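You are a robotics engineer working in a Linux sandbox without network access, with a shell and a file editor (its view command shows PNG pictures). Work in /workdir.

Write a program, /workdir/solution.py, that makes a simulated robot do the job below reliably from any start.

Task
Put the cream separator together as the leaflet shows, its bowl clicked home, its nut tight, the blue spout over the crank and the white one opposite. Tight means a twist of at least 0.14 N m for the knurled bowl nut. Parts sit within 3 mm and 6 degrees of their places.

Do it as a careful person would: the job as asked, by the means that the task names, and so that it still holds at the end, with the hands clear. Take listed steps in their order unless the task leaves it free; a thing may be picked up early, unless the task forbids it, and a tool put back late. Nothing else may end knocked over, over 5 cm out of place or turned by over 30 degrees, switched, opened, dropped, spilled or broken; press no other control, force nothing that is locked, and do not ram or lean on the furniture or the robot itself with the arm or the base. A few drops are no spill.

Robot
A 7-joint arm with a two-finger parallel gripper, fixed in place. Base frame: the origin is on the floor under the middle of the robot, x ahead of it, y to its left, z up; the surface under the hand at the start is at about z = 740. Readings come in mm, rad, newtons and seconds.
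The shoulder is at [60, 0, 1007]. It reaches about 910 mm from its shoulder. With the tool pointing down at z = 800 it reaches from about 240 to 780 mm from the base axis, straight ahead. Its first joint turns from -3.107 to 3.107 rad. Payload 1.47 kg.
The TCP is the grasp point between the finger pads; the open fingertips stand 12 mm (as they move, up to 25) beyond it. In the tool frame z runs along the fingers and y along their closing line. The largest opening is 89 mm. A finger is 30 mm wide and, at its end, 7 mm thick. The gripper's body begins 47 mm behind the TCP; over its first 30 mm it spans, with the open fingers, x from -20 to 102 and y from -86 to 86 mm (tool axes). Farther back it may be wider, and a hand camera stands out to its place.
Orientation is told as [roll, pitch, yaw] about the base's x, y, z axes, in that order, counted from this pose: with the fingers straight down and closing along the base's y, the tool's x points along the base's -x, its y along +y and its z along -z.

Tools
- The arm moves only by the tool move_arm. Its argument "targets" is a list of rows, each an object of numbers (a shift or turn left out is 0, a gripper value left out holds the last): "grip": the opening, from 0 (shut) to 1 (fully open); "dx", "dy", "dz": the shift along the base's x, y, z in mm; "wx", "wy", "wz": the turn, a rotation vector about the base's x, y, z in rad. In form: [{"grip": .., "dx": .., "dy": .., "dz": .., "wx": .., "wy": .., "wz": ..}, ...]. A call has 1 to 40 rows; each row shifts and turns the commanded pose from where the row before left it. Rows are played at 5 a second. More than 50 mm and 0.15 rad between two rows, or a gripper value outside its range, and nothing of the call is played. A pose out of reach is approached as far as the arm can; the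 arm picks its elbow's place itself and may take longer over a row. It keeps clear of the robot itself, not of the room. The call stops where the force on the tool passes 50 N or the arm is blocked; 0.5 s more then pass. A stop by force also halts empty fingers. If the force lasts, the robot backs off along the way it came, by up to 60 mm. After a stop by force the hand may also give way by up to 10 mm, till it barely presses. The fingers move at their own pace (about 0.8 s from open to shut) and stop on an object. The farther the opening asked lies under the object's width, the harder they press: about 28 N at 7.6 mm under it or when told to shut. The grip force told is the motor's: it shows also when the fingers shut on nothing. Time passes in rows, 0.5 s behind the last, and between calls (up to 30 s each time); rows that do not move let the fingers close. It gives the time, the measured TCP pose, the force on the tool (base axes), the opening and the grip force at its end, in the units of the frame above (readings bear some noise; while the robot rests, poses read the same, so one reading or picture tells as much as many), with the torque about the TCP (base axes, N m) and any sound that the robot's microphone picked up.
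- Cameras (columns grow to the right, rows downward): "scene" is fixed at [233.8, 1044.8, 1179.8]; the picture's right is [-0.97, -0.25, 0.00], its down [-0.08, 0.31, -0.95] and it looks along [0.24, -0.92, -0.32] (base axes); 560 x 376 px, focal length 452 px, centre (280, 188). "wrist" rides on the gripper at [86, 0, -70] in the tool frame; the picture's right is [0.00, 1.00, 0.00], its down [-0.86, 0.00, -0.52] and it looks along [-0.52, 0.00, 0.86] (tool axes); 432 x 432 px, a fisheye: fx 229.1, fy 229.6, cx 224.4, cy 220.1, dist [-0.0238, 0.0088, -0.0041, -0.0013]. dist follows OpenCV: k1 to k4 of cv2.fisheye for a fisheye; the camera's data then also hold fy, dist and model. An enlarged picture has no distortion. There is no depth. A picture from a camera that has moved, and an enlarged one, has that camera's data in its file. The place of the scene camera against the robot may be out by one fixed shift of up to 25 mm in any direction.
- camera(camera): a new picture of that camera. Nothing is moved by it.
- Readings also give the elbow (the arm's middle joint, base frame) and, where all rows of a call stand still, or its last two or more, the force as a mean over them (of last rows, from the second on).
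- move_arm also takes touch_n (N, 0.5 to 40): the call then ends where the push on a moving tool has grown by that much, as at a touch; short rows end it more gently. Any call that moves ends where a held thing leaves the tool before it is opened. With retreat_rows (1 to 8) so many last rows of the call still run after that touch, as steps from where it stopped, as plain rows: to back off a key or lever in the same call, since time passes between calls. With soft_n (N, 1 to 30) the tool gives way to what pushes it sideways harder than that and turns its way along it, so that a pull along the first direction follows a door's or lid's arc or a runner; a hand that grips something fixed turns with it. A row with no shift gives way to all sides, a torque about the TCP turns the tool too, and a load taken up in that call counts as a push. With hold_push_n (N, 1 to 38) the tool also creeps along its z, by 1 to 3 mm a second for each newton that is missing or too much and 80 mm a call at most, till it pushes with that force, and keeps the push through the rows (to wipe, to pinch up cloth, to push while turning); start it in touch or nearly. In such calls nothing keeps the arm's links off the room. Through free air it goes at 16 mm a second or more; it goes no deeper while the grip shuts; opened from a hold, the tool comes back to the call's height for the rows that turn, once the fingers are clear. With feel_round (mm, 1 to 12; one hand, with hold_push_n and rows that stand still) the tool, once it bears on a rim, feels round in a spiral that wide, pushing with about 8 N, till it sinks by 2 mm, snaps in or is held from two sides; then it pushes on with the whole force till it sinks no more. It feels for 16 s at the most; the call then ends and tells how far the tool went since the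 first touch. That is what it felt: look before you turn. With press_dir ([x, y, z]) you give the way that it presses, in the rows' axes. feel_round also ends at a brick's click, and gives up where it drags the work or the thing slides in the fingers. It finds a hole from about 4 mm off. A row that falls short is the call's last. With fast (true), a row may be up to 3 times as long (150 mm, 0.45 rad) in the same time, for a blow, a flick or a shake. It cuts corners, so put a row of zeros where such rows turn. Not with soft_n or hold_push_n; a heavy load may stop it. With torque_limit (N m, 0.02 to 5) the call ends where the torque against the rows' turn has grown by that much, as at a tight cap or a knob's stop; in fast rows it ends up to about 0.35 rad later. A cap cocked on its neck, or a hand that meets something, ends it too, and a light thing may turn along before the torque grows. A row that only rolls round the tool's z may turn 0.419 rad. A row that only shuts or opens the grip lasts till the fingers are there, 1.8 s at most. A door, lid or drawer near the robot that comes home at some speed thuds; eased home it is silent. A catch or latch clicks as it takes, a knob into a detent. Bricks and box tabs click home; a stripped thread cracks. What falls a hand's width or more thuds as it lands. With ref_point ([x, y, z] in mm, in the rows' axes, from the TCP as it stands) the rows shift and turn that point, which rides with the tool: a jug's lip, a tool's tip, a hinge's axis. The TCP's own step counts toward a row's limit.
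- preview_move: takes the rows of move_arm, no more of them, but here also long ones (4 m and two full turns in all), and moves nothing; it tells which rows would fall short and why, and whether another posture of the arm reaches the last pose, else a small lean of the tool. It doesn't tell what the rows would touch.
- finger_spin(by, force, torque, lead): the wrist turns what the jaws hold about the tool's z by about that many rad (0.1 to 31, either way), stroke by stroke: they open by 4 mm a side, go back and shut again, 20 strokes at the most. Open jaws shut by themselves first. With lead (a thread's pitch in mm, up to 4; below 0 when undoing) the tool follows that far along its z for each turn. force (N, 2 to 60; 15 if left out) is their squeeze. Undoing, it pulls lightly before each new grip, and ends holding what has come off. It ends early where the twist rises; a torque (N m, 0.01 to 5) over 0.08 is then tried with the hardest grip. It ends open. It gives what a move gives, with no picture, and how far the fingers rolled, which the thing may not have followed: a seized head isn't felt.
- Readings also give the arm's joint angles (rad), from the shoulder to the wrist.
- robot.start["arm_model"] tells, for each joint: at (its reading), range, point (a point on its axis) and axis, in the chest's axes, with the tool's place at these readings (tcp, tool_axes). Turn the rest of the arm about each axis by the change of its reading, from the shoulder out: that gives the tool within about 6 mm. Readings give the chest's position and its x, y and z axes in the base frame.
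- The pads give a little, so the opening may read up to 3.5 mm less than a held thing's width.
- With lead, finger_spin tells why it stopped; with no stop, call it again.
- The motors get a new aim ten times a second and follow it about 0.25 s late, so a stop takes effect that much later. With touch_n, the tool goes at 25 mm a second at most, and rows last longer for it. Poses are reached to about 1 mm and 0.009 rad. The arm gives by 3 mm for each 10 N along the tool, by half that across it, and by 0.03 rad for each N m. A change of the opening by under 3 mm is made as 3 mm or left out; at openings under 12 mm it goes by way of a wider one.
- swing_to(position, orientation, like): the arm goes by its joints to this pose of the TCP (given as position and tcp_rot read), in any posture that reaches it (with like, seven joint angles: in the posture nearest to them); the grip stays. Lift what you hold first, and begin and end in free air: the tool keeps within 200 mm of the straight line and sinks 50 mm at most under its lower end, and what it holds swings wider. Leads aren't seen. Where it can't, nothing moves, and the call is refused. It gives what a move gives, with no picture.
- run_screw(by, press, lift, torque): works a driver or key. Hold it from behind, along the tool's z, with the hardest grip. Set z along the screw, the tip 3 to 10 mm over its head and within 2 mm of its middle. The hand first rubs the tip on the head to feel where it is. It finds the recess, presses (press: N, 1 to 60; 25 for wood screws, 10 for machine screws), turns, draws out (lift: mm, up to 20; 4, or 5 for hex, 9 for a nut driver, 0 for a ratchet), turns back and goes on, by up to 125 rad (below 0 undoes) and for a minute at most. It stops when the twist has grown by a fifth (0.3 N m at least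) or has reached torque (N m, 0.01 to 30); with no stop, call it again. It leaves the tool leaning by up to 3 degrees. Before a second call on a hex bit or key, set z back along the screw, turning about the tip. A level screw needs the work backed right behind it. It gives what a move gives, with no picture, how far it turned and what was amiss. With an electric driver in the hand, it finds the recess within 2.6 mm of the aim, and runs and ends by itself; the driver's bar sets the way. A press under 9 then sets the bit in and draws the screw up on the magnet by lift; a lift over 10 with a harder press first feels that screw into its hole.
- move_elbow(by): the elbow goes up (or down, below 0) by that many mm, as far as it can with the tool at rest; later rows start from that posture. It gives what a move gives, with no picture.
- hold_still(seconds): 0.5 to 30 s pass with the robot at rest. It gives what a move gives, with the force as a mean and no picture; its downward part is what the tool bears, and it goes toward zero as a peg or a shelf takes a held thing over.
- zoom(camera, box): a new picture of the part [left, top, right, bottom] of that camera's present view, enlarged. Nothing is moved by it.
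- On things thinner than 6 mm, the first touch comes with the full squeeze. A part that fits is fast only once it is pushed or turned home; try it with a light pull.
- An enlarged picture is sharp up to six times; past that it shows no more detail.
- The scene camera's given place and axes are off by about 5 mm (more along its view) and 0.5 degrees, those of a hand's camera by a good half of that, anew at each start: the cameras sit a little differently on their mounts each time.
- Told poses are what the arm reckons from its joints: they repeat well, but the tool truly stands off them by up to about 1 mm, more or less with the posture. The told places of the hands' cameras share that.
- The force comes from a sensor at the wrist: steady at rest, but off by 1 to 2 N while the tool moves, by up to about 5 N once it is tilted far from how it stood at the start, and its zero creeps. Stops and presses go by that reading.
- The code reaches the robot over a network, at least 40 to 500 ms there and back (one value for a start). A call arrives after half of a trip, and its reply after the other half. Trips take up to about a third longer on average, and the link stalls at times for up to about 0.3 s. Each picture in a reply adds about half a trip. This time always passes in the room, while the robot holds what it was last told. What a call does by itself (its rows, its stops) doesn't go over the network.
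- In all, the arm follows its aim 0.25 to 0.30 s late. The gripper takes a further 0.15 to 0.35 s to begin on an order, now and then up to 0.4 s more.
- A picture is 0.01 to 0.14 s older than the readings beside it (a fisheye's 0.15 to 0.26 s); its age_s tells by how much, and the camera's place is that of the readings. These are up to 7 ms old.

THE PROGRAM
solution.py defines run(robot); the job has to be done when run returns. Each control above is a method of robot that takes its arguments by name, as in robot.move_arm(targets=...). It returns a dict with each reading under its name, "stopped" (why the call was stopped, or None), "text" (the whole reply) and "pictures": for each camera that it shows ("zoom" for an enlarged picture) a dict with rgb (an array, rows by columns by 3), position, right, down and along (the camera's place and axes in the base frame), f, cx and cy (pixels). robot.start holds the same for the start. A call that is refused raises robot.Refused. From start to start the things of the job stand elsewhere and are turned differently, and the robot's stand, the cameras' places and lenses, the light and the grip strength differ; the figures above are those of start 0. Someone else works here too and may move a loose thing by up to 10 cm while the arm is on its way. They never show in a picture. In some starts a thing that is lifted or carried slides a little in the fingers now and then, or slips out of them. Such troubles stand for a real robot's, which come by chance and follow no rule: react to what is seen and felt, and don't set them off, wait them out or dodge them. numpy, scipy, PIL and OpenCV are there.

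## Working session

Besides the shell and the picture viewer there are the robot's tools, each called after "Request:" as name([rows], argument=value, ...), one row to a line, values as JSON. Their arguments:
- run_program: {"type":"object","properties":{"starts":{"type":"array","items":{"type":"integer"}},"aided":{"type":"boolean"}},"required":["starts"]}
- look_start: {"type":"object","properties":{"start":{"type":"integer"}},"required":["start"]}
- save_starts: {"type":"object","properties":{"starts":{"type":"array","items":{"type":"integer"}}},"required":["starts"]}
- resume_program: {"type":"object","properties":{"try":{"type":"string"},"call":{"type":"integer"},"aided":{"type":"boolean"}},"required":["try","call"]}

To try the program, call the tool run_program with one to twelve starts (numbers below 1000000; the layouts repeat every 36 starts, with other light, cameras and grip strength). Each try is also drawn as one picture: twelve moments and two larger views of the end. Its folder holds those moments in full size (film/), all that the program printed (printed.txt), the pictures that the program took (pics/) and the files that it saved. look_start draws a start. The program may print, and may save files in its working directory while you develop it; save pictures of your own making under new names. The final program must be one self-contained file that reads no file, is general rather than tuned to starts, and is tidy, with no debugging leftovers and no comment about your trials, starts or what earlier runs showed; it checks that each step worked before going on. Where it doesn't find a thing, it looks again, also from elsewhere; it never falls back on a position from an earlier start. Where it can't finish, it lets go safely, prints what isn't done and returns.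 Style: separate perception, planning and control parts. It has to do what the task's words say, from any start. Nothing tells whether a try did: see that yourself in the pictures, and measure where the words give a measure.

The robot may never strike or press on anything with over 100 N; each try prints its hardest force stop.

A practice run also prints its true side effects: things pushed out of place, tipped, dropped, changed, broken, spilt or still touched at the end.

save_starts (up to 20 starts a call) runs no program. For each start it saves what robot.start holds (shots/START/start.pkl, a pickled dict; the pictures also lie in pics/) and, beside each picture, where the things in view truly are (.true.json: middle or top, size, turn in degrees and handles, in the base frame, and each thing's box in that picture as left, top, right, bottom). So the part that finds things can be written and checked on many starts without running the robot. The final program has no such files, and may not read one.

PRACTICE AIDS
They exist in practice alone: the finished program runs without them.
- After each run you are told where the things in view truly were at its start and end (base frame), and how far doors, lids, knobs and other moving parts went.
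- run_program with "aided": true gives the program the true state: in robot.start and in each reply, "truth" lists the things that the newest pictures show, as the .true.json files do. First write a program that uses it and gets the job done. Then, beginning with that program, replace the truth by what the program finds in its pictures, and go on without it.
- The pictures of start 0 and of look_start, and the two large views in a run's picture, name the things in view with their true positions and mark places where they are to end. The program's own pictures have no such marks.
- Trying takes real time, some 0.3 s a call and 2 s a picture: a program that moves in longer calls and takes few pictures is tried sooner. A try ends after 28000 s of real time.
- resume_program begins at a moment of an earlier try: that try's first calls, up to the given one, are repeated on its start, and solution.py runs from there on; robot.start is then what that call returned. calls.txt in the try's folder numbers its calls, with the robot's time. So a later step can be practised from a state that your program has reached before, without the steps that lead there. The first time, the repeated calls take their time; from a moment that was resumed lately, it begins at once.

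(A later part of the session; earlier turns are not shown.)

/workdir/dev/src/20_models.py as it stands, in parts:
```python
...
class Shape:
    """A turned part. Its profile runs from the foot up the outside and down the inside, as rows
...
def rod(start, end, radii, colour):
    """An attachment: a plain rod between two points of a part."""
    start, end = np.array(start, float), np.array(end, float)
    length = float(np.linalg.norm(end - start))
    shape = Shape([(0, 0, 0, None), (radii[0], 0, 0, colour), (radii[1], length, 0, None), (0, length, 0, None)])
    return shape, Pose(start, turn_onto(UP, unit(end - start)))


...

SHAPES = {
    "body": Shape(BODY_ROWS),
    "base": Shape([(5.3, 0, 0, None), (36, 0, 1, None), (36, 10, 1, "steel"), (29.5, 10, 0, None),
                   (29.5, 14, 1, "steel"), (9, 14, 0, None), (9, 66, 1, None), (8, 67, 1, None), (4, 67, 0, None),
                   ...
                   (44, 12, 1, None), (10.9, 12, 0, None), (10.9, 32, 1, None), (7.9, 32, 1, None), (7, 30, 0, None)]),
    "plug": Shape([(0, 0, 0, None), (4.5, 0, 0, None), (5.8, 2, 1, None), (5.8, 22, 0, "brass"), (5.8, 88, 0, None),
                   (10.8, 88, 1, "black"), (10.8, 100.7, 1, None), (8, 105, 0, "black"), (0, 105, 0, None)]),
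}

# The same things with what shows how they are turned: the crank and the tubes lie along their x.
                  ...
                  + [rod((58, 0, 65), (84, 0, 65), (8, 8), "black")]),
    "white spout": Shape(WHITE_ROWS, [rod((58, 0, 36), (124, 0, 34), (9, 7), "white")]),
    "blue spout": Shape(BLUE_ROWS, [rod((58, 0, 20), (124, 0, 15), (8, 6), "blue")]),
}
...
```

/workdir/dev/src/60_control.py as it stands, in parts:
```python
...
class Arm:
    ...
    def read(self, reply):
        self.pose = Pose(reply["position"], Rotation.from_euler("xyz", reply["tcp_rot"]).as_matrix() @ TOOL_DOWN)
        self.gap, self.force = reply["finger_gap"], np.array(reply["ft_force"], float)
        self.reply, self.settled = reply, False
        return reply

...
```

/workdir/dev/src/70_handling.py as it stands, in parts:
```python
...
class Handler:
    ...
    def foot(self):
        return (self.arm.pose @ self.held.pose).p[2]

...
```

```bash
cd /workdir && cat dev/wrap.py dev/full.py dev/exp2.py dev/build.py dev/replay.py dev/show.py dev/lib.py dev/tr.sh; ls runs | tail -20
```

```text
# ---------------------------------------------------------------- dev wrapper
import pickle, base64, zlib, traceback
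np.set_printoptions(precision=2, suppress=True, linewidth=200)
LOG = []
TRACE = []
_print = print
def print(*a):
    TRACE.append(' '.join(str(v) for v in a))
TAG = ['']
class Traced:
    def __init__(s, robot, n0=0):
        s._r = robot; s.start = robot.start; s.Refused = robot.Refused; s.n = n0
    def __getattr__(s, name):
        f = getattr(s._r, name)
        def call(**kw):
            s.n += 1
            r = f(**kw)
            if name in ('zoom', 'camera'):
                return r
            if 'position' in r:
                o = {k: (np.round(v, 2).tolist() if not isinstance(v, bool) else v) for k, v in kw.items() if k not in ('targets', 'like', 'position', 'orientation')}
                if 'targets' in kw:
                    d = np.sum([[t.get(k, 0) for k in ('dx', 'dy', 'dz')] for t in kw['targets']], 0); o['d'] = np.round(d, 1).tolist()
                    if 'grip' in kw['targets'][0]: o['g'] = round(kw['targets'][0]['grip'] * 88.8, 1)
                extra = [l for l in r['text'].split('\n') if not any(l.startswith(k) for k in ('time', 'position', 'tcp_rot', 'ft_force', 'torque:', 'finger_gap', 'grasp_force', 'joint', 'elbow', 'chest'))]
                print(' #%d' % s.n, name[:5], o, 't%.0f' % r['time'], r['position'], 'F', r['ft_force'], 'T', r['torque'], 'gap', r['finger_gap'], r['grasp_force'], ' | '.join(extra).replace("the force on the tool changed by as much as was asked; the commanded pose now lies on the row's line, as far along as the tool got", 'TOUCH')[:400])
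            return r
        return call
_zoom = Eye.zoom
def _logged(self, middle, half):
    p = _zoom(self, middle, half)
    LOG.append(dict(n=self.robot.n, tag=TAG[0], jpg=cv2.imencode('.jpg', p.rgb, [cv2.IMWRITE_JPEG_QUALITY, 97, cv2.IMWRITE_JPEG_SAMPLING_FACTOR, cv2.IMWRITE_JPEG_SAMPLING_FACTOR_444])[1], f=p.f, centre=p.centre, told=(p.told.p, p.told.R), tool=(self.arm.pose.p, self.arm.pose.R), gap=p.gap))
    p.entry = LOG[-1]
    print(' #%d picture %d' % (self.robot.n, len(LOG) - 1))
    return p
Eye.zoom = _logged
def desc(p): return '%s tilt %.1f yaw %.1f' % (p.p, math.degrees(p.tilt), math.degrees(bearing(p.R[:, 0])))
def _note(pics, kind, pose, share, was):
    for p in pics:
        if hasattr(p, 'entry'): p.entry['items'] = [(('M' if kind in MARKED else 'S', kind), pose.p, pose.R, share, was.p, was.R)]
_locate, _lheld, _lmach, _lring, _rib, _survey, _plan_grasp, _calibrate = locate, locate_held, locate_on_machine, locate_tipped_ring, rib_bearing, survey, plan_grasp, calibrate
def locate(thing, pictures):
    r = _locate(thing, pictures); _note(pictures, r.kind, r.pose, r.score, thing.pose)
    print('SEE', r.kind, desc(r.pose), 'moved', r.pose.p - thing.pose.p, 'share %.2f' % r.score); return r
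def locate_tipped_ring(thing, pictures):
    r = _lring(thing, pictures); _note(pictures, r.kind, r.pose, r.score, thing.pose)
    print('TIPPED', desc(r.pose), 'moved', r.pose.p - thing.pose.p, 'share %.2f' % r.score); return r
def locate_held(held, picture):
    r = _lheld(held, picture); _note([picture], r.kind, picture.tool @ r.pose, r.score, picture.tool @ held.pose)
    d, w = r.pose.p - held.pose.p, turn_vector(r.pose.R @ held.pose.R.T) * 57.3
    print('! SLID' if (np.linalg.norm(d) > 2.5 or np.linalg.norm(w) > 3) else 'HELD', r.kind, 'd', d, 'w', w, 'share %.2f' % r.score, 'world', desc(picture.tool @ r.pose)); return r
def locate_on_machine(kind, seat, pictures):
    r = _lmach(kind, seat, pictures); _note(pictures, kind, r.pose, r.score, seat)
    print('ON' if is_home(r, seat) and is_clear(r) else '! OFF', kind, desc(seat.inverse() @ r.pose), 'share %.2f' % r.score); return r
def rib_bearing(ring, picture):
    r = _rib(ring, picture); print('RIB %.0f' % math.degrees(r)); return r
def survey(pictures, ground, wanted, *a):
    r = _survey(pictures, ground, wanted, *a)
    print('SURVEY', dict(wanted), '->', '; '.join('%s %s t%.0f %.2f' % (t.kind, np.round(t.pose.p - [0, 0, 740]).astype(int), math.degrees(t.pose.tilt), t.score) for t in r)); return r
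def plan_grasp(model, thing, *a):
    r = _plan_grasp(model, thing, *a); print('GRASP', thing.kind, r and 'heading %.2f (out %.2f) tip %.2f side %d' % (r.heading, model.outward(thing.pose.p), r.tip, r.side)); return r
def calibrate(rig, *a):
    r = _calibrate(rig, *a); print('CALIBRATED', r[0].p, '%.2f' % r[1], rig.seat.p, turn_vector(rig.seat.R) * 1000); return r
_recover = Job.recover
def _rec(self, kind, seat, lost):
    print('! LOST', kind, lost.place, [f.name for f in traceback.extract_tb(lost.__traceback__)][1:], 'call', self.arm.robot.n); return _recover(self, kind, seat, lost)
Job.recover = _rec
def full(job, stop=None):
    if job.scene is None:
        job.get_ready(); checkpoint(job, 'ready')
        if job.scene.missing(): print('! missing', dict(job.scene.missing()))
    for k, kind in list(enumerate(ORDER))[len(job.scene.mounted):stop]:
        TAG[0] = kind; print('=====', k, kind); job.mount(kind); checkpoint(job, str(k))
    if stop is None: job.stand_clear()
    print('! done')
def freeze(o):
    if isinstance(o, Pose): return ('Pose', o.p, o.R)
    if isinstance(o, Thing): return ('Thing', [freeze(v) for v in o])
    if isinstance(o, (Block, Ground, Rig, Scene)): return ('Obj', type(o).__name__, {k: freeze(v) for k, v in o.__dict__.items() if k != 'places'})
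    if o is STAND: return ('STAND',)
    if isinstance(o, list): return ('list', [freeze(v) for v in o])
    if isinstance(o, tuple): return ('tuple', [freeze(v) for v in o])
    return ('raw', o)
def thaw(t):
    if t[0] == 'Pose': return Pose(t[1], t[2])
    if t[0] == 'Thing': return Thing(*[thaw(v) for v in t[1]])
    if t[0] == 'Obj':
        o = object.__new__(globals()[t[1]]); o.__dict__.update({k: thaw(v) for k, v in t[2].items()})
        if t[1] == 'Scene': o.__dict__.setdefault('mistakes', [])
        if t[1] == 'Ground':
            o.__dict__.setdefault('inland', np.full((500, 290), 99, np.float32))
            x, y = np.meshgrid(*(o.CORNER[k] + o.STEP * np.arange(n) for k, n in enumerate((290, 500)))); o.places = np.dstack([x, y, np.full(x.shape, TABLE_Z)])
        return o
    if t[0] == 'STAND': return STAND
    if t[0] == 'list': return [thaw(v) for v in t[1]]
    if t[0] == 'tuple': return tuple(thaw(v) for v in t[1])
    return t[1]
STATES = {}
def checkpoint(job, name):
    job.arm.read(job.arm.robot.hold_still(seconds=0.5))
    st = {k: freeze(v) for k, v in job.__dict__.items() if k not in ('arm', 'eye', 'model', 'hand')}
    STATES[name] = zlib.compress(pickle.dumps(dict(job=st, rig=freeze(job.eye.rig), aim=freeze(job.arm.aim), n=job.arm.robot.n, start0=START0)))
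    print('== checkpoint', name, 'call', job.arm.robot.n)
def make_job(robot):
    global START0
    if RESUME is None:
        w = robot.start['pictures']['wrist']
        START0 = {'arm_model': robot.start['arm_model'], 'chest position': robot.start['chest position'], 'pictures': {'wrist': {**{k: w[k] for k in ('f', 'fy', 'cx', 'cy', 'dist')}, 'rgb': np.zeros((432, 432, 3), np.uint8)}}}
        return Job(Traced(robot))
    st = pickle.loads(zlib.decompress(base64.b64decode(RESUME))); START0 = st['start0']
    t = Traced(robot, st['n']); t.start = {**robot.start, **START0}
    job = Job(t)
    job.__dict__.update({k: thaw(v) for k, v in st['job'].items()}); job.eye.rig = thaw(st['rig']); job.arm.aim = thaw(st['aim'])
    job.hand = Handler(job.arm, job.eye, job.scene)
    return job
def run(robot):
    job = make_job(robot)
    try:
        experiment(job)
    except Exception:
        print(traceback.format_exc()); print('! FAILED', TAG[0], traceback.format_exc().strip().split('\n')[-1], 'call', job.arm.robot.n)
    open('trace.txt', 'w').write('\n'.join(TRACE) + '\n')
    _print('\n'.join(l[:200] for l in TRACE if l.startswith('!')))
    pickle.dump(dict(log=LOG, states=STATES, rig=freeze(job.eye.rig)), open('log.pkl', 'wb'))
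def experiment(job): full(job)
def experiment(job):
    job.arm.aim = job.arm.pose
    rest = job.scene.seat('ring')
    job.scene.loose = [t for t in job.scene.loose if t.kind != 'ring']
    job.note_on_machine('ring', rest)
    full(job, 3)
"""build.py final | build.py dev exp.py [run checkpoint]"""
import sys,glob,pickle,base64,zlib
src=''.join(open(f).read() for f in sorted(glob.glob('/workdir/dev/src/*.py')))
if sys.argv[1]=='dev':
    res=None
    if len(sys.argv)>3:
        z=pickle.load(open(f'/workdir/runs/{sys.argv[3]}/log.pkl','rb'))['states'][sys.argv[4]]
        res=base64.b64encode(z).decode(); print('resume at call',pickle.loads(zlib.decompress(z))['n'])
    src+=open('/workdir/dev/wrap.py').read()+f'\nRESUME={res!r}\n'+open(sys.argv[2]).read()
compile(src,'solution.py','exec')
open('/workdir/solution.py','w').write(src)
"""replay.py run [kind]: re-fit the in-hand pictures of a run with the present code"""
exec(open('/workdir/dev/lib.py').read())
import sys,re
rig,pics=loadrun(sys.argv[1]); tr=open(glob.glob(f'/workdir/runs/{sys.argv[1]}*/trace.txt')[0]).read().split('\n')
held=None
for a,b in zip(tr,tr[1:]):
    m=re.search(r'picture (\d+)$',a)
    if not m: continue
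    i=int(m[1]); p=pics[i]
    if not (b.startswith('HELD') or b.startswith('! SLID')): held=None; continue
    it=p.items[0]; kind=it[0][1]
    if len(sys.argv)>2 and not re.search(sys.argv[2],kind): continue
    if held is None: held=Thing(kind,p.tool.inverse()@Pose(it[4],it[5]),1.0); print()
    t=time.time(); held=locate_held(held,p); old=p.tool.inverse()@Pose(it[1],it[2])
    print(i,kind,held.pose.p,held.pose.axis[:2]*57.3,'%.2f'%held.score,'| old',old.p,old.axis[:2]*57.3,'%.2f'%it[3],'%.1fs'%(time.time()-t))
"""show.py run first last [cols] [scale]: pictures of a run with their last fit drawn"""
exec(open('/workdir/dev/lib.py').read())
import sys
rig,pics=loadrun(sys.argv[1])
idx=[int(v) for v in sys.argv[2].split(',')] if ',' in sys.argv[2] else range(*[int(v) for v in sys.argv[2].split(':')])
ims=[]
for i in idx:
    if i>=len(pics): break
    p=pics[i]; it=[((MARKED if n[0]=='M' else SHAPES)[n[1]],Pose(a,b)) for n,a,b,*_ in p.items]
    ims.append(draw(p,it,'%d %s '%(i,p.tag)+' '.join('%s %.2f'%(t[0][1],t[3]) for t in p.items)))
tile(ims,'/tmp/m.png',int(sys.argv[3]) if len(sys.argv)>3 else 4,float(sys.argv[4]) if len(sys.argv)>4 else 1)
import glob,pickle,json,time
for _f in sorted(glob.glob('/workdir/dev/src/[0-8]*.py')): exec(compile(open(_f).read(),_f,'exec'))
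from PIL import Image
np.set_printoptions(precision=2,suppress=True,linewidth=200)
def tile(ims,out='/tmp/m.png',cols=4,sc=1):
    ims=[cv2.resize(i,None,fx=sc,fy=sc,interpolation=cv2.INTER_AREA) for i in ims] if sc!=1 else ims
    H=max(i.shape[0] for i in ims);W=max(i.shape[1] for i in ims)
    M=np.zeros((H*((len(ims)+cols-1)//cols),W*cols,3),np.uint8)
    for k,i in enumerate(ims): M[k//cols*H:k//cols*H+i.shape[0],k%cols*W:k%cols*W+i.shape[1]]=i
    Image.fromarray(M).save(out)
def draw(pic,items,text=''):
    im=pic.rgb.copy()
    for k,(shape,pose) in enumerate(items):
        P,T=edge_model(shape,pose,pic,2.5)
        for (u,v) in pic.project(P[pic.shows(P)]): cv2.circle(im,(int(u*16),int(v*16)),12,[(0,255,0),(255,0,255),(0,255,255)][k%3],-1,cv2.LINE_AA,4)
    cv2.putText(im,text,(4,16),cv2.FONT_HERSHEY_SIMPLEX,0.5,(255,255,0),1,cv2.LINE_AA)
    return im
def loadlog(run,tag=None):
    log=pickle.load(open(f'/workdir/runs/{run}/log.pkl','rb')); rig=Rig()
    pics=[Picture(l['pic'],rig,Pose(l['p'],l['R']),l['gap']) for l in log]
    for p,l in zip(pics,log): p.place(); p.tag=l['tag']
    return rig,pics
def truth(s):
    T={}
    for f in glob.glob(f'/workdir/shots/{s%36}/pics/*.true.json'):
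        for t in json.load(open(f))['things']: T[(t['name'],tuple(t['centre']))]=t
    nm={'bowl ring':'ring','disc carrier':'carrier','separator disc':'disc','bowl hood':'hood','skim milk spout':'white spout','cream spout':'blue spout','float chamber':'chamber','milk float':'float','milk tank':'tank'}
    out=[]
    for t in T.values():
        c=np.array(t['centre']); n=nm.get(t['name'],t['name'])
        if 'spout' in n: c=c+34.5*level(math.radians(t['yaw']))*(1 if n[0]=='w' else -1)
        out.append((n,c,t))
    return out

def loadrun(run,prior=None):
    D=pickle.load(open(glob.glob(f'/workdir/runs/{run}*/log.pkl')[0],'rb')); rig=Rig(); pics=[]
    for l in D['log']:
        R=l['told'][1]
        d=dict(rgb=cv2.imdecode(l['jpg'],1),f=l['f'],cx=l['centre'][0]+.5,cy=l['centre'][1]+.5,position=l['told'][0],right=R[:,0],down=R[:,1],along=R[:,2])
        p=Picture(d,rig,Pose(*l['tool']),l['gap']); p.tag=l['tag']; p.n=l['n']; p.items=l.get('items',[]); pics.append(p)
    r=D['rig'][2]; rig.seat=Pose(*r['seat'][1:]); rig.woods=[v[1] for v in r['woods'][1]]; rig.offset=r['offset'][1]
    for p in pics: p.place()
    return rig,pics
import zlib
def loadstate(run,name):
    """scene, rig, model of a checkpoint"""
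    src=open('/workdir/dev/wrap.py').read(); g=globals()
    exec(src[src.index('def freeze'):src.index('STATES = {}')],g)
    st=pickle.loads(zlib.decompress(pickle.load(open(glob.glob(f'/workdir/runs/{run}*/log.pkl')[0],'rb'))['states'][name]))
    return thaw(st['job']['scene']),thaw(st['rig']),ArmModel(st['start0'])
#!/bin/bash
# tr.sh run section [width]: compact trace of a section (regex on the ===== line)
cat /workdir/runs/$1*/trace.txt | awk -v pat="$2" 'BEGIN{on=(pat=="start")} /^=====/{on=($0 ~ pat)} on' | sed -e "s/ mean force: \[[^]]*\]//" -e "s/ T \[[^]]*\]//" -e "s/'//g" -e 's/move_ //' -e 's/ tilt 0.0 yaw 0.0//' -e 's/stopped in row [0-9]*: //' | awk '/picture [0-9]+$/{printf "p%s ",$3; next}{print}' | cut -c1-${3:-200}
030_start0
031_start0
032_start0
033_start0
034_start0
035_start0
036_start1
036_start2
036_start3
037_start2
038_start2
039_start2
040_start4
040_start5
040_start6
041_start1
041_start5
041_start7
041_start8
041_start9
```

```bash
cd /workdir && cp -r dev/src /tmp/src_bak_041 && python3 - <<'EOF'
import re
def sub(path, a, b, n=1):
    s=open(path).read(); assert s.count(a)>=1, (path,a); 
    if n==1: assert s.count(a)==1,(path,a,s.count(a))
    open(path,'w').write(s.replace(a,b))
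M='dev/src/20_models.py'
sub(M,'rod((58, 0, 36), (124, 0, 34), (9, 7), "white")','rod((58, 0, 33.7), (124, 0, 28.4), (9.3, 7.5), "white")')
sub(M,'rod((58, 0, 20), (124, 0, 15), (8, 6), "blue")','rod((58, 0, 20.8), (124, 0, 14.9), (7.45, 5.95), "blue")')
sub(M,'''    "plug": Shape([(0, 0, 0, None), (4.5, 0, 0, None), (5.8, 2, 1, None), (5.8, 22, 0, "brass"), (5.8, 88, 0, None),
                   (10.8, 88, 1, "black"), (10.8, 100.7, 1, None), (8, 105, 0, "black"), (0, 105, 0, None)]),
}
''','''    "plug": Shape([(0, 0, 0, None), (4.5, 0, 0, None), (5.8, 2, 1, None)] + PLUG_ROWS),
}

# The same things as they show while they stand in their places: a socket hides the plug's foot.
STANDING = dict(SHAPES, plug=Shape([(0, 22, 0, None)] + PLUG_ROWS))
''')
sub(M,'''
SHAPES = {
''','''PLUG_ROWS = [(5.8, 22, 0, "brass"), (5.8, 88, 0, None), (10.8, 88, 1, "black"), (10.8, 100.7, 1, None),
             (8, 105, 0, "black"), (0, 105, 0, None)]

SHAPES = {
''')
EOF
grep -n "plug" runs/041_start*/trace.txt | grep -E "SEE|OFF|ON |LOST|SLID" | cut -c1-220 | head -40
```

```text
runs/041_start1/trace.txt:804:SEE plug [588.39 105.3  752.  ] tilt 0.0 yaw 0.0 moved [0.39 0.3  0.  ] share 0.73
runs/041_start1/trace.txt:808:SEE plug [584.66 104.55 753.41] tilt 2.7 yaw -0.0 moved [-3.73 -0.75  1.41] share 0.70
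runs/041_start1/trace.txt:813:! SLID plug d [ 4.01 -0.24 -0.3 ] w [ 0.54  2.34 -0.  ] share 0.80 world [588.7  106.31 813.6 ] tilt 0.5 yaw 0.1
runs/041_start1/trace.txt:836:! OFF plug [0.12 0.86 3.83] tilt 0.7 yaw 0.0 share 0.86
runs/041_start1/trace.txt:842:ON plug [ 0.13 -0.46 -1.07] tilt 0.3 yaw 0.0 share 0.80
runs/041_start5/trace.txt:784:SEE plug [651.37 255.9  752.  ] tilt 0.0 yaw 0.0 moved [0.37 0.9  0.  ] share 0.74
runs/041_start5/trace.txt:788:SEE plug [651.34 255.95 752.  ] tilt 0.0 yaw 0.0 moved [-0.03  0.06  0.  ] share 0.68
runs/041_start5/trace.txt:811:! OFF plug [0.12 0.15 4.51] tilt 1.2 yaw 0.0 share 0.82
runs/041_start5/trace.txt:817:ON plug [ 0.15 -1.04 -0.89] tilt 0.2 yaw 0.0 share 0.77
runs/041_start7/trace.txt:739:SEE plug [586.85 266.15 752.  ] tilt 0.0 yaw 0.0 moved [0.85 0.15 0.  ] share 0.73
runs/041_start7/trace.txt:743:SEE plug [583.26 265.32 753.7 ] tilt 2.7 yaw -0.0 moved [-3.58 -0.83  1.7 ] share 0.72
runs/041_start7/trace.txt:748:! SLID plug d [ 4.01 -0.22 -0.2 ] w [-0.06  2.4  -0.  ] share 0.80 world [587.09 266.32 813.2 ] tilt 0.4 yaw 0.1
runs/041_start7/trace.txt:763:ON plug [0.2  0.13 0.48] tilt 0.1 yaw 0.0 share 0.78
runs/041_start8/trace.txt:798:SEE plug [577.97 181.57 752.  ] tilt 0.0 yaw 0.0 moved [ 0.97 -0.43  0.  ] share 0.77
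runs/041_start8/trace.txt:802:SEE plug [581.57 184.48 752.9 ] tilt 2.5 yaw -0.1 moved [3.59 2.91 0.9 ] share 0.71
runs/041_start8/trace.txt:804:! LOST plug [577.97 181.57 752.  ] ['set_on', 'pick_up', 'reach_round'] call 592
runs/041_start8/trace.txt:817:SEE plug [577.3  181.2  753.87] tilt 1.1 yaw -0.0 moved [-4.27 -3.28  0.97] share 0.81
runs/041_start8/trace.txt:821:SEE plug [573.5  178.48 761.63] tilt 5.0 yaw -0.1 moved [-3.8  -2.72  7.76] share 0.60
runs/041_start8/trace.txt:826:! SLID plug d [ 7.64 -0.19  5.56] w [ 0.03  4.15 -0.  ] share 0.80 world [579.05 182.49 814.8 ] tilt 0.8 yaw 0.1
runs/041_start8/trace.txt:849:! OFF plug [ 0.13 -0.34  3.83] tilt 1.5 yaw 0.0 share 0.79
runs/041_start8/trace.txt:855:ON plug [ 0.15 -0.86 -1.04] tilt 0.1 yaw -0.0 share 0.76
runs/041_start9/trace.txt:857:SEE plug [558.   250.88 752.  ] tilt 0.0 yaw 0.0 moved [ 0.   -0.12  0.  ] share 0.68
runs/041_start9/trace.txt:861:SEE plug [552.64 245.24 753.65] tilt 5.4 yaw -0.1 moved [-5.36 -5.64  1.65] share 0.67
runs/041_start9/trace.txt:863:! LOST plug [558.   250.88 752.  ] ['set_on', 'pick_up', 'reach_round'] call 640
runs/041_start9/trace.txt:876:SEE plug [554.39 247.08 755.31] tilt 4.1 yaw -0.0 moved [1.75 1.84 1.66] share 0.70
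runs/041_start9/trace.txt:880:SEE plug [556.41 249.43 765.7 ] tilt 4.8 yaw -0.1 moved [ 2.02  2.34 10.38] share 0.64
runs/041_start9/trace.txt:882:! LOST plug [554.39 247.08 755.31] ['set_on', 'pick_up', 'reach_round'] call 654
runs/041_start9/trace.txt:895:SEE plug [557.11 249.65 754.42] tilt 1.6 yaw -0.0 moved [  0.7    0.22 -11.28] share 0.80
runs/041_start9/trace.txt:899:SEE plug [556.8  249.6  753.86] tilt 1.8 yaw -0.0 moved [-0.31 -0.05 -0.56] share 0.73
runs/041_start9/trace.txt:904:! SLID plug d [ 3.11 -0.15 -2.06] w [-0.31  1.    0.01] share 0.86 world [559.25 251.49 815.8 ] tilt 0.9 yaw 0.1
runs/041_start9/trace.txt:920:! OFF plug [-0.47  1.28  3.64] tilt 0.7 yaw 0.0 share 0.84
runs/041_start9/trace.txt:926:ON plug [-0.17  0.1  -0.77] tilt 0.1 yaw -0.0 share 0.77
```

```bash
cd /workdir && for s in 040_start4 040_start6 041_start1 041_start5 041_start7 041_start8 041_start9; do echo == $s; grep -E "^!" runs/$s/trace.txt | cut -c1-170 | grep -v "SLID" | head -20; done
```

```text
== 040_start4
! done
== 040_start6
! LOST carrier [492.9  35.3 826.4] ['set_on', 'pick_up', 'shift', 'move', 'check_hold'] call 136
! OFF carrier [-6.8  -6.56 10.44] tilt 0.5 yaw -0.0 share 0.64
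! OFF carrier [4.19 6.26 2.16] tilt 12.6 yaw 0.0 share 0.30
! OFF plug [0.4  0.72 4.26] tilt 1.4 yaw 0.0 share 0.81
! done
== 041_start1
! OFF plug [0.12 0.86 3.83] tilt 0.7 yaw 0.0 share 0.86
! done
== 041_start5
! OFF plug [0.12 0.15 4.51] tilt 1.2 yaw 0.0 share 0.82
! done
== 041_start7
! done
== 041_start8
! LOST base [355.9 176.2 960.9] ['set_on', 'lower_onto', 'bring_over', 'travel', 'move', 'check_hold'] call 48
! LOST blue spout [ 323.6 -367.5 1030.9] ['set_on', 'lower_onto', 'bring_over', 'travel', 'move', 'check_hold'] call 482
! LOST plug [577.97 181.57 752.  ] ['set_on', 'pick_up', 'reach_round'] call 592
! OFF plug [ 0.13 -0.34  3.83] tilt 1.5 yaw 0.0 share 0.79
! done
== 041_start9
! LOST carrier [705.99 464.64 740.  ] ['set_on', 'pick_up', 'reach_round', 'see'] call 123
! LOST nut [ 396.   524.8 1012.1] ['set_on', 'lower_onto', 'bring_over', 'travel', 'move', 'check_hold'] call 436
! OFF float [-5.17 -1.06  0.28] tilt 0.1 yaw -0.0 share 0.94
! OFF float [-4.98 -1.06 -0.13] tilt 0.1 yaw 0.0 share 0.87
! LOST plug [558.   250.88 752.  ] ['set_on', 'pick_up', 'reach_round'] call 640
! LOST plug [554.39 247.08 755.31] ['set_on', 'pick_up', 'reach_round'] call 654
! OFF plug [-0.47  1.28  3.64] tilt 0.7 yaw 0.0 share 0.84
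! done
```

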